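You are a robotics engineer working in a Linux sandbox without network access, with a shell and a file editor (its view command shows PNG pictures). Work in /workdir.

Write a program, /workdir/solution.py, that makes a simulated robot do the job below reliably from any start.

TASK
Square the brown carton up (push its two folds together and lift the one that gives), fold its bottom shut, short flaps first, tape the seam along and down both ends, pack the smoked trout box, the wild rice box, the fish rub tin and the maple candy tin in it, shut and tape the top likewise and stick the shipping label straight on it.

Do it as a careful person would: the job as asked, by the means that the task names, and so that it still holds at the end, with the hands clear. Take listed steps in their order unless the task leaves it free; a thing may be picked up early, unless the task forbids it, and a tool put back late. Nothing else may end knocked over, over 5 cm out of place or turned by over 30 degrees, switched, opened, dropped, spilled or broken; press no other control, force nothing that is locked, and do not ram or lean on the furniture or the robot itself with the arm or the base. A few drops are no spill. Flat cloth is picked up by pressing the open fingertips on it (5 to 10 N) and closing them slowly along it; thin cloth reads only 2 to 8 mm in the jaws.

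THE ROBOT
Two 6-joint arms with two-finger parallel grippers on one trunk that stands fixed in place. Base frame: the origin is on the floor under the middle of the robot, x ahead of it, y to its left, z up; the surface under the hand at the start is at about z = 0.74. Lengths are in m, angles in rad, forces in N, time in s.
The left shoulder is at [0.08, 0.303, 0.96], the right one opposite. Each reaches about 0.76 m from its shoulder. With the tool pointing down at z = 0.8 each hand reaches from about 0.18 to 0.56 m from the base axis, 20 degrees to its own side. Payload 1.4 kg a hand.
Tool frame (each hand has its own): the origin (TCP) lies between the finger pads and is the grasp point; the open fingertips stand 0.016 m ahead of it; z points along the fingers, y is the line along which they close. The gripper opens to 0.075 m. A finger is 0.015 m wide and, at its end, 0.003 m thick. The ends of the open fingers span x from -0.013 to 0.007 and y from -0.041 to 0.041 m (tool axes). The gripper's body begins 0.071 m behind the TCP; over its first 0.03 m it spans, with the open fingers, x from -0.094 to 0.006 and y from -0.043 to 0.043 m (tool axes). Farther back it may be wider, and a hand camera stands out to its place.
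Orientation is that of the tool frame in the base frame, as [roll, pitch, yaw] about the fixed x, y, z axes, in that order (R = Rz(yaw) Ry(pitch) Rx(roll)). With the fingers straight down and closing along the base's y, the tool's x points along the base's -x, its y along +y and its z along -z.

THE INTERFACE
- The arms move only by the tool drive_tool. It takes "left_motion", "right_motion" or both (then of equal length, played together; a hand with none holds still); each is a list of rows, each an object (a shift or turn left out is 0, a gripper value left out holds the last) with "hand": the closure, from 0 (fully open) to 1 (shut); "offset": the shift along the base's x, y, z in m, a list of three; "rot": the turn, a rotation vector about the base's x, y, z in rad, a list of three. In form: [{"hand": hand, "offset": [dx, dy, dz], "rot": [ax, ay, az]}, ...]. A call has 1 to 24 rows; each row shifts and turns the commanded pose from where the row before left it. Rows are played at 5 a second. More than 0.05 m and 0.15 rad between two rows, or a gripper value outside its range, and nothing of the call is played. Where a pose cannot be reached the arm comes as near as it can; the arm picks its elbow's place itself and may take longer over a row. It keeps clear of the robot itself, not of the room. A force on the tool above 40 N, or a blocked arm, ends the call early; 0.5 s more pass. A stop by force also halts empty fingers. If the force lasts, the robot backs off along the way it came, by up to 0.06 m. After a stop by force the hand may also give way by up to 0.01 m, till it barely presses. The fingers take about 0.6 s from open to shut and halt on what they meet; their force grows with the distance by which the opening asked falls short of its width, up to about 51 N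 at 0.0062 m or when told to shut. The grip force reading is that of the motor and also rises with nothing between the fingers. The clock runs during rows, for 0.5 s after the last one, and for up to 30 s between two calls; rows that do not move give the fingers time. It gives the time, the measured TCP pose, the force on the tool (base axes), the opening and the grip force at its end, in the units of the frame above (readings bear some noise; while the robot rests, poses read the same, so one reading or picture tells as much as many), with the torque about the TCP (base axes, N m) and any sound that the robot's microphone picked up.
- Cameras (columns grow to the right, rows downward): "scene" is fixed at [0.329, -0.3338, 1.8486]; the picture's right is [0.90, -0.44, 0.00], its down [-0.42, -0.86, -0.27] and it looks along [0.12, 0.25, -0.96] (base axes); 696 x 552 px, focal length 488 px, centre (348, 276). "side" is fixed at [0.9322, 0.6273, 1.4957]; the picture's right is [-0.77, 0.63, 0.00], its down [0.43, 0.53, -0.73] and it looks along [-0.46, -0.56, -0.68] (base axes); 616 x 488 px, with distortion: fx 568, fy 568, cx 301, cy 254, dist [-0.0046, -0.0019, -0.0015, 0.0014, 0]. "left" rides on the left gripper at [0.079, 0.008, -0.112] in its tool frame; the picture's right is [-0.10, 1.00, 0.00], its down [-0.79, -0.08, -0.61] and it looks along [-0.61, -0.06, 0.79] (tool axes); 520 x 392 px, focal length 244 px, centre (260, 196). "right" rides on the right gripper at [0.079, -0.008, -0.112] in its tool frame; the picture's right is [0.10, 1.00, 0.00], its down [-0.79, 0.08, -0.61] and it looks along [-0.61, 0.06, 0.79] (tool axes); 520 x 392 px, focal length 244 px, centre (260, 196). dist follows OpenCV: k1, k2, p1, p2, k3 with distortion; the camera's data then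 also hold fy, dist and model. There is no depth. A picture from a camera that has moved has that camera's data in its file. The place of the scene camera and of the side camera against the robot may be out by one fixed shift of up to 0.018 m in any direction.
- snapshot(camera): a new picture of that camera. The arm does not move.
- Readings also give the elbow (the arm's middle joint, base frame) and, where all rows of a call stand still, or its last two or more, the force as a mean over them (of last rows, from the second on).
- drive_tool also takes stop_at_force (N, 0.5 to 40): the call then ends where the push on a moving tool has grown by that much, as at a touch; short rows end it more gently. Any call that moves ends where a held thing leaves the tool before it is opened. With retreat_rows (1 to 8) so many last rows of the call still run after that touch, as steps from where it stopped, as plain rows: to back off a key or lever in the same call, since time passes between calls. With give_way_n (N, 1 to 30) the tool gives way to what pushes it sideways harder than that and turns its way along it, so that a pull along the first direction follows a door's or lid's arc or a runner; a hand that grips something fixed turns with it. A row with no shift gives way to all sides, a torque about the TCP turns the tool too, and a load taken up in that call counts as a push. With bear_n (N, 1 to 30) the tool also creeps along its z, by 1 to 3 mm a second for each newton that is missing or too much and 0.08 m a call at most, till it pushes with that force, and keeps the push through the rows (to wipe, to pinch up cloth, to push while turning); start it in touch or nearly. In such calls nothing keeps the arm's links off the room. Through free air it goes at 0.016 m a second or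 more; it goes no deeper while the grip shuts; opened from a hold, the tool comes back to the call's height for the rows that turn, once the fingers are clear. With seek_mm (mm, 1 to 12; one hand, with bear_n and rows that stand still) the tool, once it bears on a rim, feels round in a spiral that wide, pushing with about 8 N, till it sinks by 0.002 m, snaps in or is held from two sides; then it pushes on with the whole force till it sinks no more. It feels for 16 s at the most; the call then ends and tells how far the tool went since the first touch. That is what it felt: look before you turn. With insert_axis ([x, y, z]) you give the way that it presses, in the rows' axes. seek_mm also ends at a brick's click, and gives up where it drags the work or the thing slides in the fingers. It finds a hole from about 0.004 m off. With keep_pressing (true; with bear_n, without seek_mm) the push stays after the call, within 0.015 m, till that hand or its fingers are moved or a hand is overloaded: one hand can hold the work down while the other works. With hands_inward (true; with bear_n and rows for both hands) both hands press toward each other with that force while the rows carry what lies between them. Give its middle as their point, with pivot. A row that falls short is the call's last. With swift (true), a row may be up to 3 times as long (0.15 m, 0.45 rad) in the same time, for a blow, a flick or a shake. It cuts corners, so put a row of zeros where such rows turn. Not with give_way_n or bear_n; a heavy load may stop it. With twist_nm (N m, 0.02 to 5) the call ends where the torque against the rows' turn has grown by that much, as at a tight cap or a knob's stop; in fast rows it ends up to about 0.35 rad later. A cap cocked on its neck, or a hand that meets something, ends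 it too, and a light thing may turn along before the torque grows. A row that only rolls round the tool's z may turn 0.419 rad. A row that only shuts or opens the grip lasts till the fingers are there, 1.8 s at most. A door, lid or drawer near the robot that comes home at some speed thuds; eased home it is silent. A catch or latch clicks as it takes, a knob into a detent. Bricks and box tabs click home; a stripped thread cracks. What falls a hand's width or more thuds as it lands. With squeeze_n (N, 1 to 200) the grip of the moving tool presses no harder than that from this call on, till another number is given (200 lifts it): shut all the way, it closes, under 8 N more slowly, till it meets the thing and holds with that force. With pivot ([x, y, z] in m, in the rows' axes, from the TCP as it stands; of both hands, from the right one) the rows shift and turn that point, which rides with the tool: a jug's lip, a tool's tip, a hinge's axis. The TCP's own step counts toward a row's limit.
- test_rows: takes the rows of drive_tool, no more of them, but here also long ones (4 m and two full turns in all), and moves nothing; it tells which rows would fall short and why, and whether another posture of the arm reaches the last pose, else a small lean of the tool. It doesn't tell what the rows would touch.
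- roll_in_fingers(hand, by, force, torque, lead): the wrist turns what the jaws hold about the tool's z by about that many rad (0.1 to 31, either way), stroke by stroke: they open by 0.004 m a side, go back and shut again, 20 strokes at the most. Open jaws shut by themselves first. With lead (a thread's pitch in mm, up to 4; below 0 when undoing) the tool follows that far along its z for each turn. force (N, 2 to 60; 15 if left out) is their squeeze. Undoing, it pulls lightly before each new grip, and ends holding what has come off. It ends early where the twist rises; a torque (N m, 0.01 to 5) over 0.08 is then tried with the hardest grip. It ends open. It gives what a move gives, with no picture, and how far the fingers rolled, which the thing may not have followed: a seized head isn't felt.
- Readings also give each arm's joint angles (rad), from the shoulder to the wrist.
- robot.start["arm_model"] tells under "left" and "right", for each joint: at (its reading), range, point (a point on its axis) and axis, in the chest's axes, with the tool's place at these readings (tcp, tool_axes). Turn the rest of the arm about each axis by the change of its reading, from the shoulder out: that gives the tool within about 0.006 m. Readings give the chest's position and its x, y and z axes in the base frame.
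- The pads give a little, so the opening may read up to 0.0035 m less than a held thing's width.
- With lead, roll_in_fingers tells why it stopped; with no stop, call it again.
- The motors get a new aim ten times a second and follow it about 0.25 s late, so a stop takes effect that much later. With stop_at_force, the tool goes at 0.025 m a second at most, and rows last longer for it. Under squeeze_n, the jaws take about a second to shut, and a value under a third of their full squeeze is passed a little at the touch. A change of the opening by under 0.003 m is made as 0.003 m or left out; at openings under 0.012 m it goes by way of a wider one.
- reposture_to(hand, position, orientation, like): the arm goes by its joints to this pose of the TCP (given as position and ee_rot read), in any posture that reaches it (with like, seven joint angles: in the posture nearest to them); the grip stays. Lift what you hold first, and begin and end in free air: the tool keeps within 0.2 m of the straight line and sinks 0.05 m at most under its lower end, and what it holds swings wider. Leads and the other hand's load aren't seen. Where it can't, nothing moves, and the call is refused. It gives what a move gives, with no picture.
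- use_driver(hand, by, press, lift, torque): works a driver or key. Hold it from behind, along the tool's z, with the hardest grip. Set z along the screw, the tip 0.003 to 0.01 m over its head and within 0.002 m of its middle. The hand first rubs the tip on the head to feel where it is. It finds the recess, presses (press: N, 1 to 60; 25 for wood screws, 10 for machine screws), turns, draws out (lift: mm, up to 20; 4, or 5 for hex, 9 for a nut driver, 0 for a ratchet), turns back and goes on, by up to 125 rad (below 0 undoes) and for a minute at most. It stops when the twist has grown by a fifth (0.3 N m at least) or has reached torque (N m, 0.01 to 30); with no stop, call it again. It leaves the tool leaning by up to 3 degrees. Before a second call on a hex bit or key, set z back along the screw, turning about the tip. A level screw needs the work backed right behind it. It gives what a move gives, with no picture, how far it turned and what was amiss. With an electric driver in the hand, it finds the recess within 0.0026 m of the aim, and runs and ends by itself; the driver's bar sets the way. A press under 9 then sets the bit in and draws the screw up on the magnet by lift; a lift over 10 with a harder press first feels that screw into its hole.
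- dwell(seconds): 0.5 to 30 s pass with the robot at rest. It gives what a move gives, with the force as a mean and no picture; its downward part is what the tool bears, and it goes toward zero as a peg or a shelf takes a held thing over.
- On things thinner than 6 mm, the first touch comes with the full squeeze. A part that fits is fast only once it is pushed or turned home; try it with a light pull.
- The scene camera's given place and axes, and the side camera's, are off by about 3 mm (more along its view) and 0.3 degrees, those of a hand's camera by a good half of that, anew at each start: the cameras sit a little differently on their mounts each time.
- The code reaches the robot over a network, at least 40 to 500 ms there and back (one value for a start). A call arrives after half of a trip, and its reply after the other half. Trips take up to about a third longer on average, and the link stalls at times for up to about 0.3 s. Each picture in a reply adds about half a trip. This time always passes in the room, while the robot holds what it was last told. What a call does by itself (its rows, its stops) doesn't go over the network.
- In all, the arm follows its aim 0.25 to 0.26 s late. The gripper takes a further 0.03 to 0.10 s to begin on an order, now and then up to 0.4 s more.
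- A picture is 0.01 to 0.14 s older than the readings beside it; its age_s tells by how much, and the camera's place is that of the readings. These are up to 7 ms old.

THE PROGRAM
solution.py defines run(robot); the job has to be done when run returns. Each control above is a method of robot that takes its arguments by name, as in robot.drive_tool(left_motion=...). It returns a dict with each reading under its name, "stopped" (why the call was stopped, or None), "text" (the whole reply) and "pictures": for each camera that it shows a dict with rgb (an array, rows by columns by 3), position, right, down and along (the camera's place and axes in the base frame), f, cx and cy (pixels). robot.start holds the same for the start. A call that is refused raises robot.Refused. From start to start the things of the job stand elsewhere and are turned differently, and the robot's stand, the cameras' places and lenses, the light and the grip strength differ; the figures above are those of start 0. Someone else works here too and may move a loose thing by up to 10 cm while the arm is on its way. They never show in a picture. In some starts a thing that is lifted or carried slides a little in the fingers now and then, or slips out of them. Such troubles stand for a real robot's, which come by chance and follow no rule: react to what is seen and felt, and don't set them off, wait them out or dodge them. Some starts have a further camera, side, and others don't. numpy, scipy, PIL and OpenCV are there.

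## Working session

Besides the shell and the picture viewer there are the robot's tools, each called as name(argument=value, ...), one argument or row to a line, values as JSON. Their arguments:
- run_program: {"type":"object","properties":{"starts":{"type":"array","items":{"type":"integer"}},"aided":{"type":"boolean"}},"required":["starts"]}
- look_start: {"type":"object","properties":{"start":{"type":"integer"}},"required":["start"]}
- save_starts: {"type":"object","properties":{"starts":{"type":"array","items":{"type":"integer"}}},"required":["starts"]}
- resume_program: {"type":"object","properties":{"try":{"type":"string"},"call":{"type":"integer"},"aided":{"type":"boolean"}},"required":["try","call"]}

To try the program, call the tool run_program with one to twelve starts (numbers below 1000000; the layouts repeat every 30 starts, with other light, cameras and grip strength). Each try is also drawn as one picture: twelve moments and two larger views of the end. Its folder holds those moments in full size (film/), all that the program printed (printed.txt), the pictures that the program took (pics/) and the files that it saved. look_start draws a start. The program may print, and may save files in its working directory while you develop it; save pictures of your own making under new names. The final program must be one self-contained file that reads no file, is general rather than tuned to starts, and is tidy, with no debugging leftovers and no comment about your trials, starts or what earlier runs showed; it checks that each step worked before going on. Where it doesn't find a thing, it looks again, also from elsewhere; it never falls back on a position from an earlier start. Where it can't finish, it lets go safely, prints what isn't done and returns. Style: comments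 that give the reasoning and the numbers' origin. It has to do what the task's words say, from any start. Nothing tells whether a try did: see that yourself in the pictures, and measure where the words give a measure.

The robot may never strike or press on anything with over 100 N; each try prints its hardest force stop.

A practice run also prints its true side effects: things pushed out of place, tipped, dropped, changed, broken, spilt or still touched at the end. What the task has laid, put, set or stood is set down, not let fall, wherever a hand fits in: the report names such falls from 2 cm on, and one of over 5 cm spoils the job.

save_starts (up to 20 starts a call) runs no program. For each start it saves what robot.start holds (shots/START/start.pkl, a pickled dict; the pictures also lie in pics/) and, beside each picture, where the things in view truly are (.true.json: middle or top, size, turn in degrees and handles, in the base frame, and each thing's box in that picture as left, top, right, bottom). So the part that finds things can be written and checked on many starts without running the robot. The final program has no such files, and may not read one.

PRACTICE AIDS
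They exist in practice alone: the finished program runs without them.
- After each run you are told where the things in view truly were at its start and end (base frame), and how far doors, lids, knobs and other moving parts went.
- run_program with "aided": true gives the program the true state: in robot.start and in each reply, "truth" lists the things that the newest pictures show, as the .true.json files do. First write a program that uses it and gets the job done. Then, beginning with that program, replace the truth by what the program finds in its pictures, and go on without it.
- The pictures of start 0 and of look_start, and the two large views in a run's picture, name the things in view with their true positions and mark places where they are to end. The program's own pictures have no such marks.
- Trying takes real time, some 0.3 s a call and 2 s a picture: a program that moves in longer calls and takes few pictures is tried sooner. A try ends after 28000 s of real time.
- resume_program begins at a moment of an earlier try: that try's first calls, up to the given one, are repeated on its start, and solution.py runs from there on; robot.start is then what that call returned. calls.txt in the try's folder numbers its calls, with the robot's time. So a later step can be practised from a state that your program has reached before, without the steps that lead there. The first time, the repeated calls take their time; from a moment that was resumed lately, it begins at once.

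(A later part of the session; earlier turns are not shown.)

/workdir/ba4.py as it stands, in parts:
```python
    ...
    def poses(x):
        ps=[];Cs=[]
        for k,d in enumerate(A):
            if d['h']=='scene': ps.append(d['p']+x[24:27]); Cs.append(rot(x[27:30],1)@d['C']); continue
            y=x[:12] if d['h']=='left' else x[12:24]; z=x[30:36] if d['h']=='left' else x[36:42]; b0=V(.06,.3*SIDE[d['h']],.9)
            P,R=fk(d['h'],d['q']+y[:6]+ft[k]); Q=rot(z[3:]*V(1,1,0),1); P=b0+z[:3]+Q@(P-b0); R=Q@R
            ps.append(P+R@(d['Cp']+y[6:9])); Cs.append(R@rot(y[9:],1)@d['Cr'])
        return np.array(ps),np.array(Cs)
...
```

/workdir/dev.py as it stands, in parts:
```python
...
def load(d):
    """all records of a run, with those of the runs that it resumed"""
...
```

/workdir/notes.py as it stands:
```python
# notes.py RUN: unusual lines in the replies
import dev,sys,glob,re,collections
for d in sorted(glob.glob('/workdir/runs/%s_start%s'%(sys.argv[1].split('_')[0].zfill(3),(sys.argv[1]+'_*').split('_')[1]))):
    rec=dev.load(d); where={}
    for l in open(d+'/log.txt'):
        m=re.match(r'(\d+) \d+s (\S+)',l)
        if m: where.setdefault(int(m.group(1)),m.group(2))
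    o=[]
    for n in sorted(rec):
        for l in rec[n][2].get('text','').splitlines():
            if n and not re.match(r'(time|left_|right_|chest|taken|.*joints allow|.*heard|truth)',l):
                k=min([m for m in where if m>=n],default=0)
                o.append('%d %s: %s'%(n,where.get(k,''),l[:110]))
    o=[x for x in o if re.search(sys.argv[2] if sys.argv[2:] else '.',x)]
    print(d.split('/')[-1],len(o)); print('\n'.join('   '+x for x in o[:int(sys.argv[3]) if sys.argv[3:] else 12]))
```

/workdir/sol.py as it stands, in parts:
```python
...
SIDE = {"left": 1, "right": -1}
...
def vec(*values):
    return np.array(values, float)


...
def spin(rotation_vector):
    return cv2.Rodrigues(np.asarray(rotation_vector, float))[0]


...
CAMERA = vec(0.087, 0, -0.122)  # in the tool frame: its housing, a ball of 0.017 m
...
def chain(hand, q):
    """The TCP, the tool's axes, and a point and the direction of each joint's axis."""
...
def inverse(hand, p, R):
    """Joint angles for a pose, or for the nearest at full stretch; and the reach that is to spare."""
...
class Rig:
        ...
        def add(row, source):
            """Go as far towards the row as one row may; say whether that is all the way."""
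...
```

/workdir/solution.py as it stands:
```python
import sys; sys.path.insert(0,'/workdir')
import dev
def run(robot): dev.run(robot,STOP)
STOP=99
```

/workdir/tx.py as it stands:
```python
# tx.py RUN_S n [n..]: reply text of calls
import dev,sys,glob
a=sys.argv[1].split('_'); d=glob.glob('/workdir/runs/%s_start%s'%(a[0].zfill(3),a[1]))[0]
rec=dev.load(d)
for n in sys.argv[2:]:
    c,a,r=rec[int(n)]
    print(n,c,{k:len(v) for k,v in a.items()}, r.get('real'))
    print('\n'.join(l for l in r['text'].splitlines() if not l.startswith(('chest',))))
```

```bash
cd /workdir; ./py notes.py 106 . | head -60; ./lg 106_46 255 373 | cut -c1-190
```

```text
106_start32 1
   441 fold_short_flaps:1621: stopped in row 4 (right hand): the held thing left the tool; the commanded pose is now the measured one
106_start33 2
   155 fold_short_flaps:1621: stopped in row 4 (right hand): the held thing left the tool; the commanded pose is now the measured one
   424 fold_short_flaps:1621: stopped in row 4 (right hand): the held thing left the tool; the commanded pose is now the measured one
106_start35 1
   389 take_good:1287: stopped in row 6 (left hand): the held thing left the tool; the commanded pose is now the measured one
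106_start36 3
   134 stand_up:1493: right hand out of reach, approached as far as the arm can: row 3 (row 3: joint 4 at its end (1 is at the shoul
   156 fold_short_flaps:1621: stopped in row 4 (right hand): the held thing left the tool; the commanded pose is now the measured one
   432 fold_short_flaps:1621: stopped in row 4 (right hand): the held thing left the tool; the commanded pose is now the measured one
106_start37 1
   81 take_good:1287: stopped in row 6 (left hand): the held thing left the tool; the commanded pose is now the measured one
106_start38 1
   463 fold_short_flaps:1621: stopped in row 4 (right hand): the held thing left the tool; the commanded pose is now the measured one
106_start39 1
   332 pack:2081: left hand out of reach, approached as far as the arm can: row 1 (row 1: the arm can't take that pose from this
106_start41 2
   66 take_good:1287: stopped in row 6 (left hand): the held thing left the tool; the commanded pose is now the measured one
   237 fold_short_flaps:1631: stopped in row 24 (right hand): the held thing left the tool; the commanded pose is now the measured one
106_start46 12
   160 fold_short_flaps:1621: stopped in row 4 (right hand): the held thing left the tool; the commanded pose is now the measured one
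   278 set_down:1244: right hand out of reach, approached as far as the arm can: row 3 (row 3: the arm would meet the robot's body; 
   279 tape_seam:1970: right hand out of reach, approached as far as the arm can: row 3 (row 3: the arm would meet the robot's body; 
   280 tape_seam:1970: right hand out of reach, approached as far as the arm can: row 1 (row 1: the arm would meet the robot's body; 
   283 is_taped:1958: right hand out of reach, approached as far as the arm can: row 1 (row 1: the arm would meet the robot's body; 
   284 is_taped:1958: right hand out of reach, approached as far as the arm can: row 3 (row 3: joint 6 at its end (1 is at the shoul
   289 tape_seam:1974: left hand out of reach, approached as far as the arm can: row 10 (row 10: the arm can't take that pose from th
   352 lay_tape:1913: right hand out of reach, approached as far as the arm can: row 1 (row 1: the arm would meet the other arm; sho
   356 lay_tape:1917: left hand out of reach, approached as far as the arm can: row 2 (row 2: the arm can't take that pose from this
   370 set_down:1244: right hand out of reach, approached as far as the arm can: row 1 (row 1: the arm would meet the robot's body; 
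   371 tape_seam:1970: stops so far: 1
   371 tape_seam:1970: stopped in row 2 (right hand): the arm was blocked (arm near the robot's body); the commanded pose is now the 
106_start47 2
   207 fold_short_flaps:1621: stopped in row 4 (right hand): the held thing left the tool; the commanded pose is now the measured one
   366 pack:2081: left hand out of reach, approached as far as the arm can: row 1 (row 1: the arm can't take that pose from this
106_start49 1
   340 put_inside:2053: stopped in row 4 (left hand): the held thing left the tool; the commanded pose is now the measured one
106_start54 1
   424 fold_short_flaps:1621: stopped in row 4 (right hand): the held thing left the tool; the commanded pose is now the measured one
255 lay_tape:1905 R[0,-2,5 r0 w21.9] B[90 95 90 90] G 446,261,1026 y-89 t91 
256 = gun_seat ((0.0042 0 -0.00634) -0.133) T h -58,-3,-4 tilt -0.9
257 lay_tape:1907 R[0,-2,1 r0 w21.9] G 447,265,987 y-88 t91 
258 lay_tape:1908 L[-1,1,1 r0] B[90 95 90 90] G 447,265,986 y-88 t91 
259 lay_tape:1911 L[1,-1,6 r1] D94 B[90 95 90 90] G 446,265,986 y-88 t91 
260 lay_tape:1912 R[-1,-1,-10 r2 w21.9] B[90 95 90 90] G 442,257,972 y-87 t90 
261 lay_tape:1913 R[6,-9,-7 r3 w21.9] B[90 95 90 90] G 450,248,975 y-90 t91 heard: rip
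262 lay_tape:1914 R[6,-10,-5 r3 w21.9] B[90 95 90 90] G 451,248,939 y-90 t91 heard: rip
263 lay_tape:1915 R[2,-4,2 r1 w21.9] B[90 95 90 90] G 451,254,948 y-89 t91 
265 lay_tape:1917 L[0,0,-3 r1] T[0 - -1 2] G 450,254,948 y-89 t91 
266 lay_tape:1920 R[-1,0,-8 r1 w21.9] T[0 - -1 2] G 443,228,1007 y-87 t91 
267 lay_tape:1920 R[1,0,-5 r0 w21.9] B[90 95 90 90] T[0 - - 2] G 445,161,1078 y-86 t91 
268 lay_tape:1920 R[-2,-1,2 r1 w21.9] B[90 95 90 90] T[0 - - 2] G 443,197,1087 y-85 t92 
269 lay_tape:1920 R[-1,-2,5 r1 w21.9] B[90 95 90 90] T[0 - - 2] G 444,246,1090 y-86 t92 heard: snap
271 use_gun:1936 R[0,0,-1 r1 w21.9] B[90 95 90 90] G 446,-338,1124 y-86 t91 
272 = gun_seat ((0.00469 0 -0.00797) -1.52) T h -59,2,-8 tilt -1.7
273 set_down:1240 R[-4,3,-1 r1 w21.9] B[- 95 90 90] T[- -0 -1 2] G 228,-376,789 y-91 t16 
275 set_down:1242 R[-1,1,1 r0 w21.9] B[- 95 90 90] T[- -0 -1 2] G 232,-376,769 y-90 t1 
276 set_down:1243 R[-1,0,1 r0 w21.9] B[- 95 90 90] T[- -0 -1 2] G 232,-377,769 y-90 t1 
277 set_down:1243 R[0,0,-1 r0 w54.9] B[- 95 90 90] T[- -0 -1 2] G 232,-377,769 y-90 t0 
278 set_down:1244 R[1,0,-136 r7 w54.9] D138 
280 tape_seam:1970 L[251,-117,79 r80] D292 R[70,145,-196 r164 w54.9] D252 
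281 = fit_carton (451,-104 h0.5 () 0.961) T B[- 95 90 90] T[- -0 -1 2]
282 = contrast 60 59 59 58 57 56 55 53 53 50 48 47 47
285 is_taped:1958 L[-22,332,81 r75 w75.0] D346 R[-200,-146,-122 r19 w75.0] D272 c 452,-104,871 h0.3 t90 w92 B[- 95 90 90] 
286 = contrast 0 0 30 30
287 = contrast 0 0 0 0
288 is_taped:1962 L[-19,331,74 r74 w75.0] D344 R[-197,-146,-114 r20 w75.0] D269 B[- 95 90 90] 
288 = is_taped False 
289 tape_seam:1974 L[27,169,26 r36] D179 B[- 95 90 90] G 235,-376,769 y-91 t0 
291 see_while_held:1641 R[-191,-148,-116 r20 w75.0] D265 
292 = fit_carton (451,-102 h-0.2 (70.6 80.9 95 93.6 2.25) 0.966) T 
293 hold_seam:1746 L[30,168,21 r37 w57.9] D179 B[90 95 90 90] T[0 - - 2] 
296 hold_seam:1748 L[2,193,-45 r41 w57.9] D173 T[0 - -1 2] 
297 = fit_carton (451,-104 h0.5 () 0.963) T T[0 - -1 2]
298 = spot_gun None T -
299 find:936 R[0,-6,-1 r0 w75.0] T[0 - - 2] 
300 = spot_gun 234,-384 h-91.5 right T 235,-376,769 y-91 t0
301 find:938 R[-4,-3,-3 r1 w75.0] T[0 - -1 2] 
303 take_gun:1210 R[-1,-2,-4 r1 w54.9] T[0 - - 2] G 235,-376,769 y-91 t0 
306 = share still_there 0.015
306 = still_there True 
307 reach:408 R[1,-4,-1 r1 w54.9] T[0 - - 2] 
309 take_gun:1213 R[-1,0,0 r0 w21.9] T[0 - - 2] G 236,-376,769 y-91 t0 
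310 take_gun:1217 R[-5,-1,-3 r0 w21.9] T[0 - - 2] G 230,-377,895 y-93 t17 
311 fetch_gun:1822 R[-1,-3,-4 r1 w21.9] c 452,-104,871 h0.3 t90 w92 B[90 95 90 90] G 443,-342,1126 y-88 t91 
312 = gun_seat ((-4.2e-05 -0 -0.00569) 0.0996) T h -63,1,-8 tilt -1.0
313 lay_tape:1878 R[-3,-2,-12 r3 w21.9] c 452,-104,871 h0.3 t90 w92 B[90 95 90 90] G 443,-306,1102 y101 t89 
314 lay_tape:1880 R[-4,-1,-13 r3 w21.9] c 452,-104,871 h0.3 t90 w92 B[90 95 90 90] G 462,-297,1094 y103 t89 
317 lay_tape:1882 R[-1,0,1 r0 w21.9] c 452,-104,871 h0.3 t90 w92 B[90 95 90 90] G 461,-272,1108 y51 t92 
318 lay_tape:1886 R[0,2,1 r1 w21.9] c 452,-99,871 h0.5 t90 w92 B[90 95 90 90] G 461,-270,1109 y59 t92 
319 lay_tape:1887 L[0,184,-52 r40 w57.9] D180 R[-5,42,-2 r13 w21.9] c 445,-36,871 h2.6 t90 w92 B[90 95 90 90] G 460,-238,1101 y97 t91 
320 lay_tape:1888 L[0,194,-49 r41 w57.9] D172 R[1,8,0 r2 w21.9] c 445,-36,871 h2.6 t90 w92 B[90 95 90 90] G 463,-265,1107 y67 t92 
321 lay_tape:1886 R[0,6,2 r2 w21.9] c 445,-36,871 h2.6 t90 w92 B[90 95 90 90] G 461,-265,1122 y64 t92 
322 lay_tape:1887 L[-1,185,-52 r40 w57.9] D180 R[-6,42,0 r13 w21.9] c 445,-33,871 h2.6 t90 w92 B[90 95 90 90] G 459,-238,1116 y98 t91 
323 lay_tape:1888 L[-1,194,-52 r41 w57.9] D172 R[-1,5,-1 r2 w21.9] c 445,-33,871 h2.6 t90 w92 B[90 95 90 90] G 461,-266,1120 y67 t92 
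324 lay_tape:1886 R[-2,6,-1 r2 w21.9] B[90 95 90 90] G 459,-267,1133 y68 t92 
325 lay_tape:1887 L[0,186,-52 r40 w57.9] D182 R[-8,43,-4 r13 w21.9] c 444,-32,871 h2.3 t90 w92 B[90 95 90 90] G 457,-237,1125 y101 t90 
326 lay_tape:1888 L[-1,193,-51 r41 w57.9] D171 R[-1,5,-2 r2 w21.9] B[90 95 90 90] G 461,-267,1132 y71 t92 
327 lay_tape:1886 R[0,4,0 r2 w21.9] B[90 95 90 90] G 461,-268,1147 y68 t92 
328 lay_tape:1887 L[0,186,-51 r40 w57.9] D182 R[-6,42,-3 r13 w21.9] B[90 95 90 90] G 458,-237,1139 y102 t90 
329 lay_tape:1888 L[-1,194,-52 r41 w57.9] D172 R[-1,6,-2 r2 w21.9] B[90 95 90 90] G 460,-266,1145 y74 t91 
330 lay_tape:1886 R[0,5,-2 r2 w21.9] B[90 95 90 90] G 460,-267,1156 y73 t91 
331 lay_tape:1887 L[0,185,-52 r40 w57.9] D181 R[-8,42,-9 r14 w21.9] B[90 95 90 90] G 458,-236,1144 y108 t89 
332 lay_tape:1888 L[-2,193,-52 r41 w57.9] D171 R[-1,6,-7 r2 w21.9] B[90 95 90 90] G 461,-266,1152 y85 t90 
333 lay_tape:1890 R[-1,4,6 r2 w21.9] G 457,-241,1181 y-35 t93 
334 lay_tape:1891 R[-1,-2,-7 r1 w21.9] G 460,-213,1186 y-87 t91 
335 lay_tape:1892 R[-3,-3,-12 r2 w21.9] B[90 95 90 90] G 458,-169,1178 y-90 t90 
336 lay_tape:1894 R[-12,-4,-68 r13 w21.9] c 444,-31,871 h2.6 t90 w92 B[90 95 90 90] G 461,-165,1106 y-118 t79 
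337 lay_tape:1894 R[-13,-3,-74 r14 w21.9] c 444,-31,871 h2.6 t90 w92 B[90 95 90 90] G 460,-138,1099 y-117 t78 
338 lay_tape:1894 R[-12,-3,-69 r13 w21.9] c 444,-31,871 h2.6 t90 w92 B[90 95 90 90] G 459,-108,1105 y-114 t79 
340 lay_tape:1898 L[28,169,22 r36] D175 c 444,-31,871 h2.6 t90 w92 B[90 95 90 90] G 460,-107,1105 y-114 t79 
341 lay_tape:1900 R[-5,-1,-45 r6 w21.9] c 446,53,871 h6.4 t90 w92 B[90 95 90 90] G 460,27,1112 y-96 t85 
342 lay_tape:1902 R[-2,1,-27 r4 w21.9] c 445,140,871 h8.2 t90 w92 B[90 95 90 90] G 460,174,1079 y-90 t89 
343 lay_tape:1903 R[-3,-3,1 r1 w21.9] c 444,142,871 h7.7 t90 w92 B[90 95 90 90] G 458,215,1080 y-89 t91 
344 lay_tape:1905 R[-2,-5,4 r1 w21.9] c 444,142,871 h7.7 t90 w92 B[90 95 90 90] G 461,261,1026 y-90 t91 
345 = gun_seat ((-0.000505 0 -0.00731) -1.25) T h -63,-3,-3 tilt 0.1
346 lay_tape:1907 R[-3,-5,21 r3 w21.9] c 444,142,871 h7.7 t90 w92 B[90 95 90 90] G 462,263,1006 y-91 t91 heard: rip
347 lay_tape:1908 L[47,160,66 r36] D183 c 444,142,871 h7.7 t90 w92 B[90 95 90 90] G 463,263,1002 y-91 t91 
350 lay_tape:1911 L[59,160,80 r33] D228 c 444,135,876 h7.7 t90 w92 B[90 95 90 90] G 470,257,970 y-91 t89 
351 lay_tape:1912 R[2,-2,-13 r11 w22.2] c 440,140,871 h7.7 t90 w92 B[91 95 90 90] G 464,256,960 y-89 t88 
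352 lay_tape:1913 R[3,-1,-12 r11 w21.9] 
353 lay_tape:1914 R[5,0,26 r10 w22.2] c 444,141,871 h7.7 t90 w92 B[91 95 90 90] G 467,256,962 y-89 t90 
354 lay_tape:1915 R[5,1,26 r9 w22.5] c 448,142,871 h7.7 t90 w92 B[91 95 90 90] G 471,257,961 y-89 t90 
356 lay_tape:1917 L[30,159,21 r37] D168 c 441,156,871 h8.2 t90 w92 B[91 95 90 90] G 458,270,971 y-87 t90 
357 lay_tape:1920 R[-3,18,13 r6 w21.9] c 430,217,871 h12.4 t90 w92 B[91 95 90 90] G 455,241,1031 y-82 t95 heard: snap
358 lay_tape:1920 R[-6,25,-4 r8 w21.9] c 429,221,871 h12.9 t90 w92 B[91 95 90 90] G 447,181,1080 y-75 t97 
359 lay_tape:1920 R[-6,21,7 r9 w21.9] c 428,248,871 h15.8 t90 w92 B[90 95 90 90] G 449,213,1094 y-73 t98 
360 lay_tape:1920 R[-4,19,6 r8 w21.9] c 422,290,871 h19.7 t90 w92 B[90 95 90 90] G 452,261,1093 y-75 t98 
362 use_gun:1936 R[-4,25,5 r9 w21.9] B[90 95 90 90] T[2 - - -] G 431,-319,1136 y-67 t99 
363 = gun_seat ((-3.05e-05 -0 -0.00818) -2.92) T h -64,3,-9 tilt -2.6
364 set_down:1240 R[-11,26,9 r9 w21.9] B[90 95 90 90] T[2 - - -] G 226,-346,808 y-95 t14 
367 set_down:1242 R[-12,13,9 r7 w21.9] B[90 95 90 90] T[2 - - -] G 227,-361,779 y-96 t3 
368 set_down:1243 R[-14,13,6 r7 w21.9] B[90 95 90 90] T[2 - - -] G 225,-359,775 y-95 t2 
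369 set_down:1243 R[-12,21,4 r8 w54.9] B[90 95 90 90] T[2 - - -] G 221,-358,769 y-94 t0 
370 set_down:1244 R[-12,22,-168 r25 w54.9] D170 
371 tape_seam:1970 L[0,0,0 r0] R[0,0,0 r0 w54.9] 
== 371 FAILED an arm stopped (stopped in row 2 (right hand): the arm was blocked (arm near the robot's body); the commanded pose is now the measured one) @tape_bottom:1983 tape_seam:1970 par
```

View /workdir/runs/106_start46/film.png

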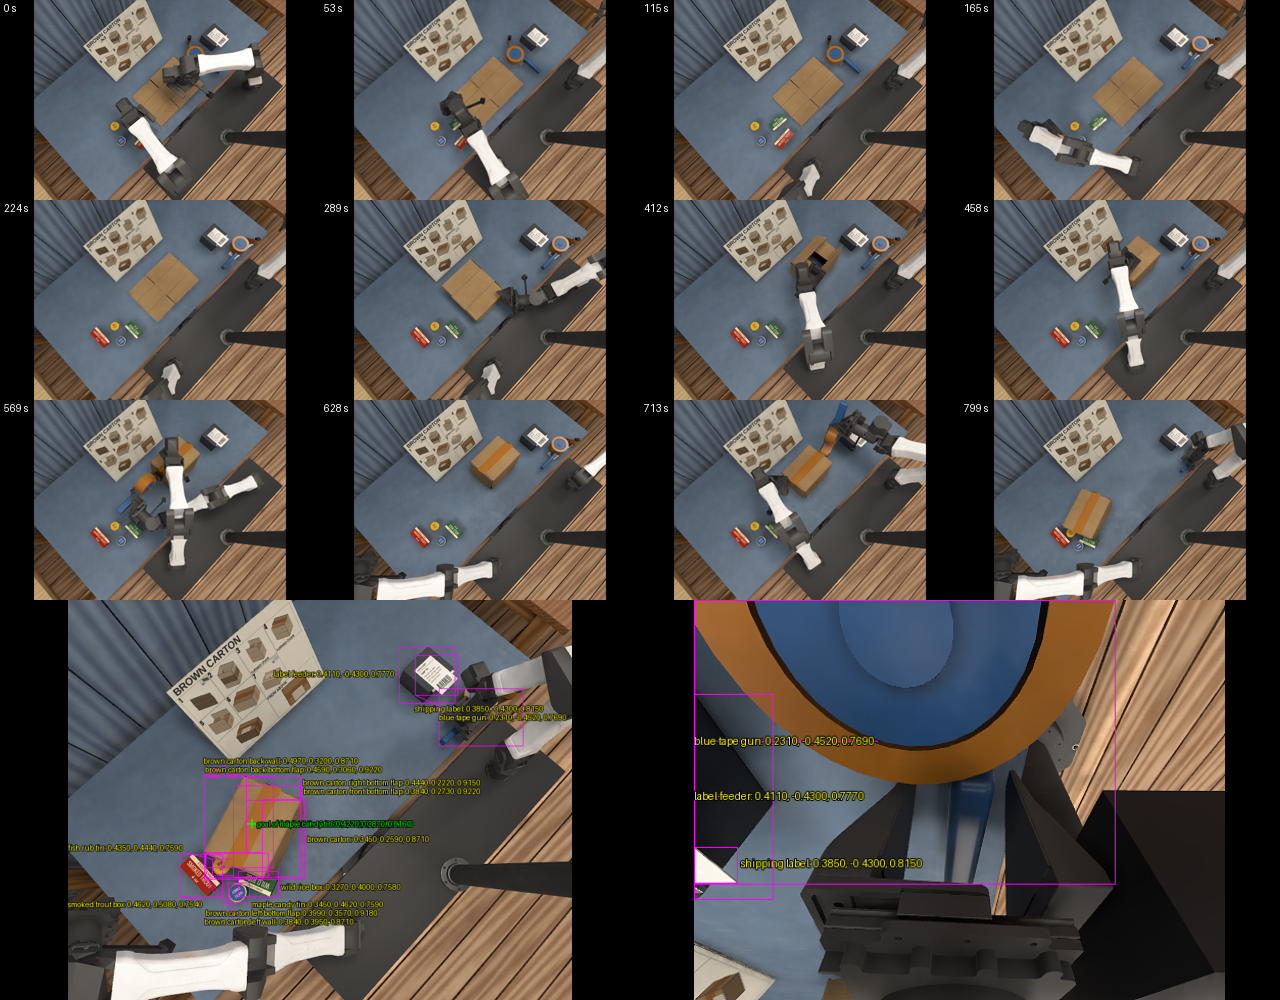

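```bash
cd /workdir && ./py tx.py 106_46 277 278 279 280 283 284 289 | cut -c1-900; cat dev.py | head -120
```

```text
277 drive_tool {'right_motion': 1} 277
time: 605.6
left_position: [0.4367, 0.4157, 1.0985]
left_ee_rot: [3.063, 0.784, 2.887]
left_contact_force: [-1.3, -1.2, -0.3]
left_mean force: [-1.11, -1.25, -1.0]
left_wrist_torque: [0.0, -0.01, 0.09]
left_grip_width: 0.0
left_grasp_force: 38.2
left_joint angles: [-0.405, 0.033, 0.0, 1.457, 0.944, 1.194, -0.487]
left_elbow: [0.0859, 0.311, 1.224]
right_position: [0.2278, -0.4385, 0.7653]
right_ee_rot: [-3.114, -0.016, -1.653]
right_contact_force: [-0.5, 0.9, 1.3]
right_mean force: [-0.7, 1.42, 3.57]
right_wrist_torque: [-0.01, 0.06, -0.04]
right_grip_width: 0.0549
right_grasp_force: 0.1
right_joint angles: [-0.503, 0.147, 0.0, 2.695, 0.267, 1.573, -1.993]
right_elbow: [0.111, -0.3281, 1.2209]
right joints allow a turn about the tool's z of: [3.665, 0.0]
278 drive_tool {'right_motion': 7} 278
time: 607.0
left_position: [0.4367, 0.4157, 1.0985]
left_ee_rot: [3.063, 0.784, 2.887]
left_contact_force: [-0.8, -1.4, -0.8]
left_wrist_torque: [0.06, 0.0, 0.08]
left_grip_width: 0.0
left_grasp_force: 38.0
left_joint angles: [-0.405, 0.033, 0.0, 1.457, 0.944, 1.192, -0.487]
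left_elbow: [0.0859, 0.311, 1.224]
right_position: [0.2288, -0.4379, 0.8018]
right_ee_rot: [-2.922, -0.134, -1.667]
right_contact_force: [-0.7, -1.6, -0.6]
right_wrist_torque: [0.08, -0.09, 0.04]
right_grip_width: 0.0549
right_grasp_force: 0.1
right_joint angles: [-0.463, -0.182, 0.0, 2.854, 0.215, 1.614, -1.958]
right_elbow: [0.0351, -0.288, 1.2198]
right hand out of reach, approached as far as the arm can: row 3 (row 3: the arm would meet the robot's body; short by 0.016 m and 0.087 rad)
right joints allow a turn about the tool's z of: [2.793, 0.0]
279 drive_tool {'left_motion': 24, 'right_motion': 24} 279
time: 608.5
left_position: [0.4071, 0.4572, 1.0784]
left_ee_rot: [-3.136, 0.684, -3.135]
left_contact_force: [1.0, 0.8, 1.5]
left_wrist_torque: [0.03, -0.06, -0.08]
left_grip_width: 0.0
left_grasp_force: 38.5
left_joint angles: [-0.518, 0.051, 0.0, 1.47, 1.005, 1.25, -0.412]
left_elbow: [0.0891, 0.317, 1.224]
right_position: [0.2287, -0.4381, 0.8018]
right_ee_rot: [-2.922, -0.134, -1.67]
right_contact_force: [1.0, -1.1, -0.3]
right_wrist_torque: [0.02, 0.03, 0.05]
right_grip_width: 0.0549
right_grasp_force: 0.0
right_joint angles: [-0.463, -0.182, 0.0, 2.854, 0.215, 1.616, -1.955]
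right_elbow: [0.0351, -0.288, 1.2198]
right hand out of reach, approached as far as the arm can: row 3 (row 3: the arm would meet the robot's body; short by 0.005 m and 0.087 rad)
left joints allow a turn about the tool's z of: [1.571, -2.618]
right joints allow a turn about the tool's z of: [2.793, 0.0]
280 drive_tool {'left_motion': 13, 'right_motion': 13} 280
time: 609.6
left_position: [0.4071, 0.4573, 1.0782]
left_ee_rot: [-3.137, 0.684, -3.137]
left_contact_force: [0.7, -0.8, 1.0]
left_wrist_torque: [0.03, -0.03, -0.05]
left_grip_width: 0.0
left_grasp_force: 38.5
left_joint angles: [-0.52, 0.052, 0.0, 1.47, 1.005, 1.25, -0.414]
left_elbow: [0.0891, 0.317, 1.224]
right_position: [0.2279, -0.4383, 0.8016]
right_ee_rot: [-2.92, -0.133, -1.686]
right_contact_force: [-0.2, 0.4, 0.5]
right_wrist_torque: [0.05, 0.01, 0.05]
right_grip_width: 0.0549
right_grasp_force: 0.0
right_joint angles: [-0.464, -0.182, 0.0, 2.854, 0.215, 1.618, -1.941]
right_elbow: [0.0351, -0.288, 1.2198]
right hand out of reach, approached as far as the arm can: row 1 (row 1: the arm would meet the robot's body; short by 0.003 m and 0.07 rad)
left joints allow a turn about the tool's z of: [1.571, -2.618]
right joints allow a turn about the tool's z of: [2.793, 0.0]
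283 drive_tool {'left_motion': 24, 'right_motion': 24} 283
time: 612.4
left_position: [0.3962, 0.4646, 1.0724]
left_ee_rot: [-3.109, 0.644, -3.058]
left_contact_force: [1.4, 0.1, 1.4]
left_wrist_torque: [0.02, -0.02, -0.06]
left_grip_width: 0.075
left_grasp_force: 0.0
left_joint angles: [-0.545, 0.056, 0.0, 1.475, 1.033, 1.271, -0.38]
left_elbow: [0.09, 0.3181, 1.224]
right_position: [0.2291, -0.4381, 0.802]
right_ee_rot: [-2.915, -0.135, -1.685]
right_contact_force: [-0.5, -0.5, -0.6]
right_wrist_torque: [-0.01, -0.01, 0.02]
right_grip_width: 0.0747
right_grasp_force: 0.0
right_joint angles: [-0.461, -0.18, 0.0, 2.854, 0.209, 1.616, -1.939]
right_elbow: [0.0351, -0.288, 1.2198]
right hand out of reach, approached as far as the arm can: row 1 (row 1: the arm would meet the robot's body; short by 0.013 m and 0.14 rad)
left joints allow a turn about the tool's z of: [1.745, -2.443]
right joints allow a turn about the tool's z of: [2.793, 0.0]
284 drive_tool {'left_motion': 24, 'right_motion': 24} 284
time: 613.8
left_position: [0.4408, 0.4426, 1.0686]
left_ee_rot: [-3.133, 0.639, 2.971]
left_contact_force: [-3.1, -2.0, -3.0]
left_wrist_torque: [0.04, 0.04, 0.05]
left_grip_width: 0.075
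left_grasp_force: 0.0
left_joint angles: [-0.452, 0.211, 0.0, 1.304, 1.091, 1.208, -0.525]
left_elbow: [0.1281, 0.3331, 1.2178]
right_position: [0.251, -0.4233, 0.7998]
right_ee_rot: [-2.925, -0.148, -1.494]
right_contact_force: [-3.2, 1.2, 0.0]
right_wrist_torque: [-0.04, -0.02, -0.08]
right_grip_width: 0.075
right_grasp_force: 0.2
right_joint angles: [-0.374, -0.138, 0.0, 2.84, 0.182, 1.607, -2.04]
right_elbow: [0.045, -0.294, 1.2221]
right hand out of reach, approached as far as the arm can: row 3 (row 3: joint 6 at its end (1 is at the shoulder); short by 0.014 m and 0.122 rad)
left joints allow a turn about the tool's z of: [1.571, -2.618]
right joints allow a turn about the tool's z of: [3.665, 0.0]
289 drive_tool {'left_motion': 18} 289
time: 621.0
left_position: [0.4629, 0.5819, 1.1284]
left_ee_rot: [-2.73, 0.738, -2.537]
left_contact_force: [-0.4, -0.6, -0.9]
left_wrist_torque: [0.07, -0.02, 0.02]
left_grip_width: 0.0
left_grasp_force: 36.9
left_joint angles: [-0.768, 0.738, 0.0, 0.316, 1.412, 1.052, -0.14]
left_elbow: [0.2021, 0.437, 1.1549]
left hand out of reach, approached as far as the arm can: row 10 (row 10: the arm can't take that pose from this posture; short by 0.02 m and 0.07 rad)
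right_position: [0.2531, -0.4222, 0.8738]
right_ee_rot: [-2.867, -0.16, -1.503]
right_contact_force: [-0.5, 0.7, -1.2]
right_wrist_torque: [-0.04, -0.04, -0.02]
right_grip_width: 0.075
right_grasp_force: 0.1
right_joint angles: [-0.375, -0.475, 0.0, 2.691, 0.609, 1.593, -2.039]
right_elbow: [-0.034, -0.2631, 1.1949]
left joints allow a turn about the tool's z of: [1.92, -2.269]
# Development harness: records every call, logs moves against the truth, replays records for resuming.
import sys,os,pickle,traceback,copy,time,glob
import numpy as np, cv2
import sol
from sol import *
class Diverged(BaseException): pass
def pack_reply(r):
    r=dict(r)
    if r.get('pictures'): r['pictures']={k:dict(v,rgb=cv2.imencode('.png',np.asarray(v['rgb']),[cv2.IMWRITE_PNG_COMPRESSION,1])[1]) for k,v in r['pictures'].items()}
    return r
def unpack_reply(r):
    r=dict(r)
    if r.get('pictures'): r['pictures']={k:dict(v,rgb=cv2.imdecode(v['rgb'],1)) for k,v in r['pictures'].items()}
    return r
def load(d):
    """all records of a run, with those of the runs that it resumed"""
    out={}
    with open(d+'/rec.pkl','rb') as f:
        while True:
            try: x=pickle.load(f)
            except Exception: break
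            if x[0]=='parent': out.update({n:v for n,v in load(x[1]).items() if n<=x[2]})
            else: out[x[0]]=x[1:]
    return out
def same(a,b):
    if isinstance(a,dict): return isinstance(b,dict) and a.keys()==b.keys() and all(same(a[k],b[k]) for k in a)
    if isinstance(a,list): return isinstance(b,list) and len(a)==len(b) and all(map(same,a,b))
    if isinstance(a,float): return abs(a-b)<TOL[0]
    return a==b
EXP=[]; LAST=[1e9]; TOL=[2e-4]; SNAPS={}; PEEK={}
class Refused(Exception): pass
class Proxy:
    def __init__(s,robot,rec=None,upto=0,n=0,out=None):
        s.robot,s.rec,s.upto,s.n,s.out=robot,rec,upto,n,out; s.heard=''
        s.Refused=robot.Refused if robot else Refused
        s.start=unpack_reply(rec[0][2]) if rec else robot.start
        s.real=rec[upto][2].get('real',upto) if rec else 0; s.truth={}; s.time=0; s.note(s.start)
        if out and not rec: s.write((0,'start',{},pack_reply(s.start)))
    def peek(s,cam,name):
        s.real+=1
        try: cv2.imwrite('peek_%s_%s.png'%(name,cam),np.asarray(s.robot.snapshot(camera=cam)['pictures'][cam]['rgb'])[...,::-1])
        except s.Refused: s.real-=1
    def write(s,x):
        with open(s.out,'ab') as f: pickle.dump(x,f)
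    def note(s,r):
        s.time=r.get('time',s.time); s.heard+=' '.join(l for l in r.get('text','').splitlines() if 'heard' in l)
        if 'truth' in r: s.truth={t['name'].replace('brown carton ',''):t for t in r['truth']}
    def __getattr__(s,c):
        if c not in('drive_tool','snapshot','dwell'): raise AttributeError(c)
        def f(**a):
            if s.n<s.upto:
                c0,a0,r=s.rec[s.n+1]
                if not s.robot and (c0!=c or TOL[0]<5 and not same(a0,a)): raise Diverged()
                r=unpack_reply(r)
            elif not s.robot or s.n>=LAST[0]: raise Diverged()
            else:
                r=getattr(s.robot,c)(**a); s.real+=1; s.write((s.n+1,c,a,dict(pack_reply(r),real=s.real)))
                for cam in SNAPS.get(s.n+1,()): s.peek(cam,'%d'%(s.n+1))
            s.n+=1; s.note(r); return r
        return f
LOG=['log.txt']
def log(*a):
    with open(LOG[0],'a') as f: print(*a,file=f)
def where(depth=2,skip=('move','play','travel','roll','call','look','wrapped','settle','park','let_go')):
    f=sys._getframe(depth); o=[]
    while f and len(o)<1:
        if f.f_code.co_filename.endswith(('sol.py','solution.py')) and f.f_code.co_name not in skip and f.f_code.co_name[0]!='<': o.append('%s:%d'%(f.f_code.co_name,f.f_lineno))
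        f=f.f_back
    return '<'.join(o)
def mm(v): return ','.join('%d'%round(x*1e3) for x in v)
def carton(T):
    """true middle, heading"""
    if 'left wall' in T and 'right wall' in T:
        l,r=vec(*T['left wall']['centre']),vec(*T['right wall']['centre'])
        return (l+r)/2,wrap(heading_of(l-r)-90,180)
def state(T):
    c=carton(T); o=''
    if c: o='c %s h%.1f t%d w%.0f'%(mm(c[0]),c[1],T.get('brown carton',{}).get('tilt',-1),T['left wall']['now'])
    for e in('bottom','top'):
        a=[T.get('%s %s flap'%(w,e),{}).get('now') for w in('left','right','front','back')]
        if any(x is not None and abs(x)>1.5 for x in a) and not all(x is None or abs(x-90)<1.5 for x in a): o+=' %s[%s]'%(e[0].upper(),' '.join('-' if x is None else '%.0f'%x for x in a))
    return o
def thing(T,n):
    t=T.get(n)
    return '%s y%d t%d'%(mm(t['handles'][0] if 'handles' in t else t['centre']),t['yaw'],t['tilt']) if t else '-'
def show(x):
    if isinstance(x,Place): return '%s h%.1f'%(mm(x.p[:2]),x.heading)
    if isinstance(x,(tuple,list,np.ndarray)): return '('+' '.join(map(show,x))+')'
    if isinstance(x,(float,np.floating)): return '%.3g'%x
    return str(x)
def instrument(px):
    M=Rig.move; last=['']
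    def wrapped(self,left=None,right=None,*a,**k):
        if EXP and px.n>=px.upto:
            f=sys._getframe(1); L={}
            while f: L={**f.f_locals,**L}; f=f.f_back
            EXP.pop()(self,L); raise Diverged()
        n0=px.n; h0=len(px.heard)
        try: return M(self,left,right,*a,**k)
        finally:
            w=where(); o='%d %.0fs %s'%(px.n,px.time,w)+('*' if sys._getframe(1).f_code.co_name=='settle' else '')
            for h,ways in(('left',left),('right',right)):
                if ways is not None: A=self.arms[h]; o+=' %s[%s r%.0f w%.1f]'%(h[0].upper(),mm(A.lag()),math.degrees(norm(rotvec(A.pose()[1]@A.R.T))),A.opening*1e3)+(' D%d'%(norm(A.sent[0]-A.pose()[0])*1e3) if norm(A.sent[0]-A.pose()[0])>.08 else '')
            s=state(px.truth)
            if any(k in w for k in('gun','set_down','lay_tape','tape_seam')): s+=' G '+thing(px.truth,'blue tape gun')
            if 'label' in w: s+=' Lb '+thing(px.truth,'shipping label')
            if any(k in w for k in('good','inside')): s+=' | '+' | '.join(thing(px.truth,g.name) for g in GOODS)
            if s!=last[0]: o+=' '+s
            if px.robot and px.n>px.upto:
                for key,cams in PEEK.items():
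                    if w.startswith(key) and sys._getframe(1).f_code.co_name!='settle':
                        for cam in cams: px.peek(cam,'%d'%px.n)
            last[0]=s; log(o,px.heard[h0:].replace('\n',' ')[:60])
    Rig.move=wrapped
    def spy(name,true):
        F=getattr(sol,name)
        def wrapped(*a,**k):
            r=F(*a,**k); log('%d  = %s %s %s'%(px.n,name,show(r),true(*a))); return r
        setattr(sol,name,wrapped)
    spy('spot_good',lambda v,g,gun:'%s %s T %s'%(v.hand or'',g.name[:5],thing(px.truth,g.name)))
```

```bash
cd /workdir && cat > t25.py <<'E'
import sys,glob,re,dev,numpy as np,pickle
from sol import *
out=[];poses=[]
for d in sorted(glob.glob('runs/*_start*')):
    if int(d[5:8])<88 or not glob.glob(d+'/rec.pkl'): continue
    R={}
    with open(d+'/rec.pkl','rb') as f:
        while True:
            try: x=pickle.load(f)
            except Exception: break
            if x[0]!='parent': x[3].pop('pictures',None); R[x[0]]=x[1:]
    for n,(c,a,r) in R.items():
        if c!='drive_tool': continue
        for h in SIDE:
            if h+'_motion' in a: poses.append((d[5:],n,h,r[h+'_joint angles'],r[h+'_position'],r[h+'_ee_rot'],"robot's body" in r['text']))
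        for l in r['text'].splitlines():
            if 'out of reach' in l and n-1 in R:
                rows=len(next(iter(a.values())))
                print(d[5:],n,'rows',rows,'dt %.1f'%(r['time']-R[n-1][2].get('time',0)),l[:5],l.split('can: ')[-1][:130])
pickle.dump(poses,open('poses.pkl','wb'))
E
./py t25.py | cut -c1-200 | head -70
```

```text
089_start5 332 rows 1 dt 1.4 left  row 1 (row 1: the arm can't take that pose from this posture; short by 0.0 m and 0.052 rad)
095_start13 60 rows 8 dt 1.4 right row 2 (row 2: the arm would meet the robot's body; short by 0.004 m and 0.035 rad)
095_start7 165 rows 1 dt 2.0 right row 1 (row 1: the arm can't take that pose from this posture; short by 0.0 m and 0.052 rad)
099_start17 371 rows 1 dt 1.5 left  row 1 (row 1: the arm can't take that pose from this posture; short by 0.0 m and 0.052 rad)
099_start26 306 rows 1 dt 1.7 left  row 1 (row 1: the arm can't take that pose from this posture; short by 0.0 m and 0.052 rad)
101_start12 337 rows 6 dt 709.0 left  row 6 (row 6: the arm would meet the robot's body; short by 0.009 m and 0.0 rad)
101_start12 346 rows 6 dt 723.5 left  row 6 (row 6: the arm would meet the robot's body; short by 0.007 m and 0.0 rad)
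101_start12 354 rows 6 dt 736.9 left  row 6 (row 6: the arm would meet the robot's body; short by 0.007 m and 0.0 rad)
101_start12 355 rows 1 dt 1.0 left  row 1 (row 1: the arm would meet the robot's body; short by 0.006 m and 0.0 rad)
101_start12 356 rows 1 dt 1.1 left  row 1 (row 1: the arm would meet the robot's body; short by 0.006 m and 0.017 rad)
101_start4 85 rows 1 dt 1.4 left  row 1 (row 1: the arm can't take that pose from this posture; short by 0.0 m and 0.052 rad)
106_start36 134 rows 3 dt 1.3 right row 3 (row 3: joint 4 at its end (1 is at the shoulder); short by 0.011 m and 0.017 rad)
106_start39 332 rows 1 dt 1.6 left  row 1 (row 1: the arm can't take that pose from this posture; short by 0.0 m and 0.052 rad)
106_start46 278 rows 7 dt 1.4 right row 3 (row 3: the arm would meet the robot's body; short by 0.016 m and 0.087 rad)
106_start46 279 rows 24 dt 1.5 right row 3 (row 3: the arm would meet the robot's body; short by 0.005 m and 0.087 rad)
106_start46 280 rows 13 dt 1.1 right row 1 (row 1: the arm would meet the robot's body; short by 0.003 m and 0.07 rad)
106_start46 283 rows 24 dt 612.4 right row 1 (row 1: the arm would meet the robot's body; short by 0.013 m and 0.14 rad)
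106_start46 284 rows 24 dt 1.4 right row 3 (row 3: joint 6 at its end (1 is at the shoulder); short by 0.014 m and 0.122 rad)
106_start46 289 rows 18 dt 2.9 left  row 10 (row 10: the arm can't take that pose from this posture; short by 0.02 m and 0.07 rad)
106_start46 352 rows 4 dt 1.1 right row 1 (row 1: the arm would meet the other arm; short by 0.006 m and 0.035 rad)
106_start46 356 rows 2 dt 1.3 left  row 2 (row 2: the arm can't take that pose from this posture; short by 0.012 m and 0.0 rad)
106_start46 370 rows 7 dt 1.1 right row 1 (row 1: the arm would meet the robot's body; short by 0.02 m and 0.122 rad)
106_start47 366 rows 1 dt 1.5 left  row 1 (row 1: the arm can't take that pose from this posture; short by 0.0 m and 0.052 rad)
```

```bash
cd /workdir && cat > t26.py <<'E'
import pickle,numpy as np
from sol import *
P=pickle.load(open('poses.pkl','rb'))
rows=[]
for d,n,h,q,p,rpy,body in P:
    R=spin(Z*rpy[2])@spin(Y*rpy[1])@spin(X*rpy[0]); qq,sp=inverse(h,vec(*p),R)
    _,_,pts,ax=chain(h,qq)
    rows.append((d,n,h,q,p,body,pts[3],pts[4],vec(*p)+R@CAMERA))
print('body:')
for r in rows:
    if r[5]: print(r[0],r[1],r[2],r[3],r[4],'j4',r[6].round(3),'wrist',r[7].round(3),'cam',r[8].round(3))
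print('most folded, fine:')
ok=[r for r in rows if not r[5] and r[0]!='106_start46']
seen=set()
for r in sorted(ok,key=lambda r:-r[3][3]):
    if r[0] in seen: continue
    seen.add(r[0]); print(r[0],r[1],r[2],r[3],r[4],'j4',r[6].round(3),'wrist',r[7].round(3))
    if len(seen)>12: break
E
./py t26.py; ./lg 101_12 335 338 | cut -c1-200;  ./lg 095_13 58 62 | cut -c1-200
```

```text
body:
095_start13 60 right [0.431, -0.166, 0.0, 2.829, 0.347, 1.754, 1.979] [0.2304, -0.2112, 0.79] j4 [ 0.19  -0.241  1.03 ] wrist [ 0.198 -0.237  0.957] cam [ 0.207 -0.111  0.899]
096_start3 531 right [1.208, 1.735, 0.0, 0.389, -0.576, 2.84, -1.447] [0.4348, 0.2017, 0.8356] j4 [0.245 0.186 0.839] wrist [0.271 0.255 0.841] cam [0.308 0.123 0.822]
101_start12 337 left [-0.007, 0.04, 0.0, 2.686, 0.227, 1.82, 0.792] [0.2593, 0.3121, 0.7795] j4 [0.244 0.301 1.024] wrist [0.258 0.301 0.951] cam [0.181 0.221 0.869]
101_start12 346 left [-0.009, 0.04, 0.0, 2.686, 0.232, 1.817, 0.794] [0.2584, 0.3118, 0.7795] j4 [0.245 0.301 1.024] wrist [0.258 0.302 0.951] cam [0.181 0.221 0.87 ]
101_start12 354 left [-0.019, 0.047, 0.0, 2.688, 0.218, 1.819, 0.784] [0.2591, 0.3146, 0.7781] j4 [0.245 0.304 1.022] wrist [0.258 0.304 0.95 ] cam [0.181 0.224 0.868]
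101_start12 355 left [-0.019, 0.047, 0.0, 2.688, 0.218, 1.819, 0.785] [0.259, 0.3146, 0.778] j4 [0.245 0.304 1.022] wrist [0.258 0.304 0.95 ] cam [0.181 0.224 0.868]
101_start12 356 left [-0.019, 0.047, 0.0, 2.688, 0.218, 1.819, 0.785] [0.2589, 0.3146, 0.7779] j4 [0.245 0.304 1.022] wrist [0.258 0.304 0.95 ] cam [0.181 0.224 0.868]
106_start46 278 right [-0.463, -0.182, 0.0, 2.854, 0.215, 1.614, -1.958] [0.2288, -0.4379, 0.8018] j4 [ 0.182 -0.361  1.028] wrist [ 0.199 -0.369  0.957] cam [ 0.196 -0.505  0.931]
106_start46 279 left [-0.518, 0.051, 0.0, 1.47, 1.005, 1.25, -0.412] [0.4071, 0.4572, 1.0784] j4 [0.299 0.436 1.296] wrist [0.336 0.458 1.235] cam [0.263 0.457 1.118]
106_start46 279 right [-0.463, -0.182, 0.0, 2.854, 0.215, 1.616, -1.955] [0.2287, -0.4381, 0.8018] j4 [ 0.183 -0.361  1.028] wrist [ 0.199 -0.37   0.957] cam [ 0.195 -0.505  0.931]
106_start46 280 left [-0.52, 0.052, 0.0, 1.47, 1.005, 1.25, -0.414] [0.4071, 0.4573, 1.0782] j4 [0.299 0.437 1.295] wrist [0.336 0.458 1.235] cam [0.263 0.457 1.118]
106_start46 280 right [-0.464, -0.182, 0.0, 2.854, 0.215, 1.618, -1.941] [0.2279, -0.4383, 0.8016] j4 [ 0.182 -0.361  1.028] wrist [ 0.199 -0.369  0.957] cam [ 0.193 -0.505  0.931]
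106_start46 283 left [-0.545, 0.056, 0.0, 1.475, 1.033, 1.271, -0.38] [0.3962, 0.4646, 1.0724] j4 [0.297 0.444 1.294] wrist [0.331 0.465 1.232] cam [0.254 0.457 1.118]
106_start46 283 right [-0.461, -0.18, 0.0, 2.854, 0.209, 1.616, -1.939] [0.2291, -0.4381, 0.802] j4 [ 0.182 -0.36   1.028] wrist [ 0.199 -0.369  0.957] cam [ 0.194 -0.505  0.932]
106_start46 370 right [-0.501, 0.093, 0.0, 2.7, 0.375, 1.484, -1.901] [0.2159, -0.4159, 0.7695] j4 [ 0.222 -0.389  1.013] wrist [ 0.22  -0.388  0.939] cam [ 0.199 -0.512  0.883]
106_start46 371 left [-0.749, 0.742, 0.0, 0.342, 1.422, 1.066, -0.117] [0.4656, 0.5736, 1.1177] j4 [0.342 0.562 1.321] wrist [0.375 0.592 1.262] cam [0.324 0.534 1.148]
106_start46 371 right [-0.501, 0.093, 0.0, 2.7, 0.374, 1.484, -1.899] [0.2161, -0.4163, 0.7695] j4 [ 0.222 -0.389  1.013] wrist [ 0.22  -0.388  0.939] cam [ 0.198 -0.512  0.883]
most folded, fine:
100_start17 592 right [0.084, -0.438, 0.0, 3.012, 0.0, 1.705, -1.991] [0.2957, -0.3428, 0.8381] j4 [ 0.15  -0.293  1.025] wrist [ 0.19  -0.289  0.963]
095_start10 558 right [-0.246, -0.545, 0.0, 2.998, -0.113, 1.874, 1.859] [0.3194, -0.3747, 0.8726] j4 [ 0.143 -0.321  1.035] wrist [ 0.194 -0.333  0.983]
099_start27 504 right [0.126, -0.492, 0.0, 2.981, 0.112, 1.714, -1.979] [0.2927, -0.3346, 0.8436] j4 [ 0.151 -0.289  1.034] wrist [ 0.189 -0.284  0.971]
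101_start10 607 right [-0.26, -0.515, 0.0, 2.979, -0.108, 1.861, 1.845] [0.3216, -0.377, 0.8715] j4 [ 0.147 -0.323  1.036] wrist [ 0.198 -0.337  0.984]
088_start10 478 right [0.145, -0.08, 0.0, 2.969, -1.374, 1.915, 0.045] [0.4158, -0.3028, 0.9701] j4 [ 0.177 -0.283  1.001] wrist [ 0.25  -0.272  1.005]
096_start11 598 right [-0.148, -0.122, 0.0, 2.96, -0.108, 1.632, -1.95] [0.2782, -0.3841, 0.795] j4 [ 0.177 -0.317  1.006] wrist [ 0.206 -0.322  0.938]
099_start22 555 right [-0.915, -0.318, 0.0, 2.951, -0.154, 0.918, 0.834] [0.2828, -0.3812, 0.8608] j4 [ 0.127 -0.386  1.026] wrist [ 0.154 -0.422  0.968]
089_start22 492 right [-0.897, -0.335, 0.0, 2.95, -0.136, 0.929, 0.848] [0.2838, -0.3787, 0.8623] j4 [ 0.127 -0.385  1.028] wrist [ 0.156 -0.421  0.969]
095_start13 56 right [0.436, -0.374, 0.0, 2.948, 0.281, 1.805, 1.969] [0.2333, -0.2185, 0.8009] j4 [ 0.156 -0.255  1.031] wrist [ 0.175 -0.247  0.96 ]
106_start41 348 right [-0.148, -0.127, 0.0, 2.934, -0.077, 1.63, -1.946] [0.2839, -0.3848, 0.7993] j4 [ 0.182 -0.318  1.01 ] wrist [ 0.212 -0.323  0.943]
099_start17 261 right [0.129, -0.414, 0.0, 2.93, 0.129, 1.684, -1.932] [0.297, -0.3293, 0.8396] j4 [ 0.165 -0.286  1.038] wrist [ 0.2   -0.282  0.973]
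101_start29 474 right [0.0, -0.161, 0.0, 2.923, -0.26, 1.73, -1.951] [0.3355, -0.3668, 0.8389] j4 [ 0.184 -0.3    1.015] wrist [ 0.228 -0.3    0.956]
099_start23 569 right [-0.031, -0.154, 0.0, 2.922, -1.248, 1.515, 0.091] [0.427, -0.2986, 0.9829] j4 [ 0.185 -0.304  1.015] wrist [ 0.259 -0.306  1.018]
335 take_good:1256 L[1,0,0 r0 w74.7] | 292,349,754 y48 t0 | 521,349,758 y0 t0 | 402,338,759 y66 t0 | 434,430,759 y-169 t0 
336 = share still_there 0.048
336 = still_there True 
337 reach:396 L[-1,-3,9 r0 w74.7] 
338 take_good:1268 L[-2,-2,8 r1 w74.7] | 292,349,754 y48 t0 | 521,349,758 y0 t0 | 402,338,759 y66 t0 | 434,430,759 y-169 t0 
58 set_down:1190 R[0,-3,3 r1 w21.8] c 349,30,746 h26.7 t-1 w2 G 232,-196,767 y-90 t3 
59 set_down:1190 R[1,2,0 r1 w54.7] c 349,30,746 h26.7 t-1 w2 G 230,-196,769 y-90 t0 
60 set_down:1191 R[1,3,-150 r27 w54.7] D156 
61 move_gun:1202 R[-2,8,-159 r27 w54.7] D159 G 231,-196,769 y-91 t0 
62 = spot_gun 227,-197 h-91.1 T 231,-196,769 y-91 t0
== 1 make room (call 62, 150 s)
```

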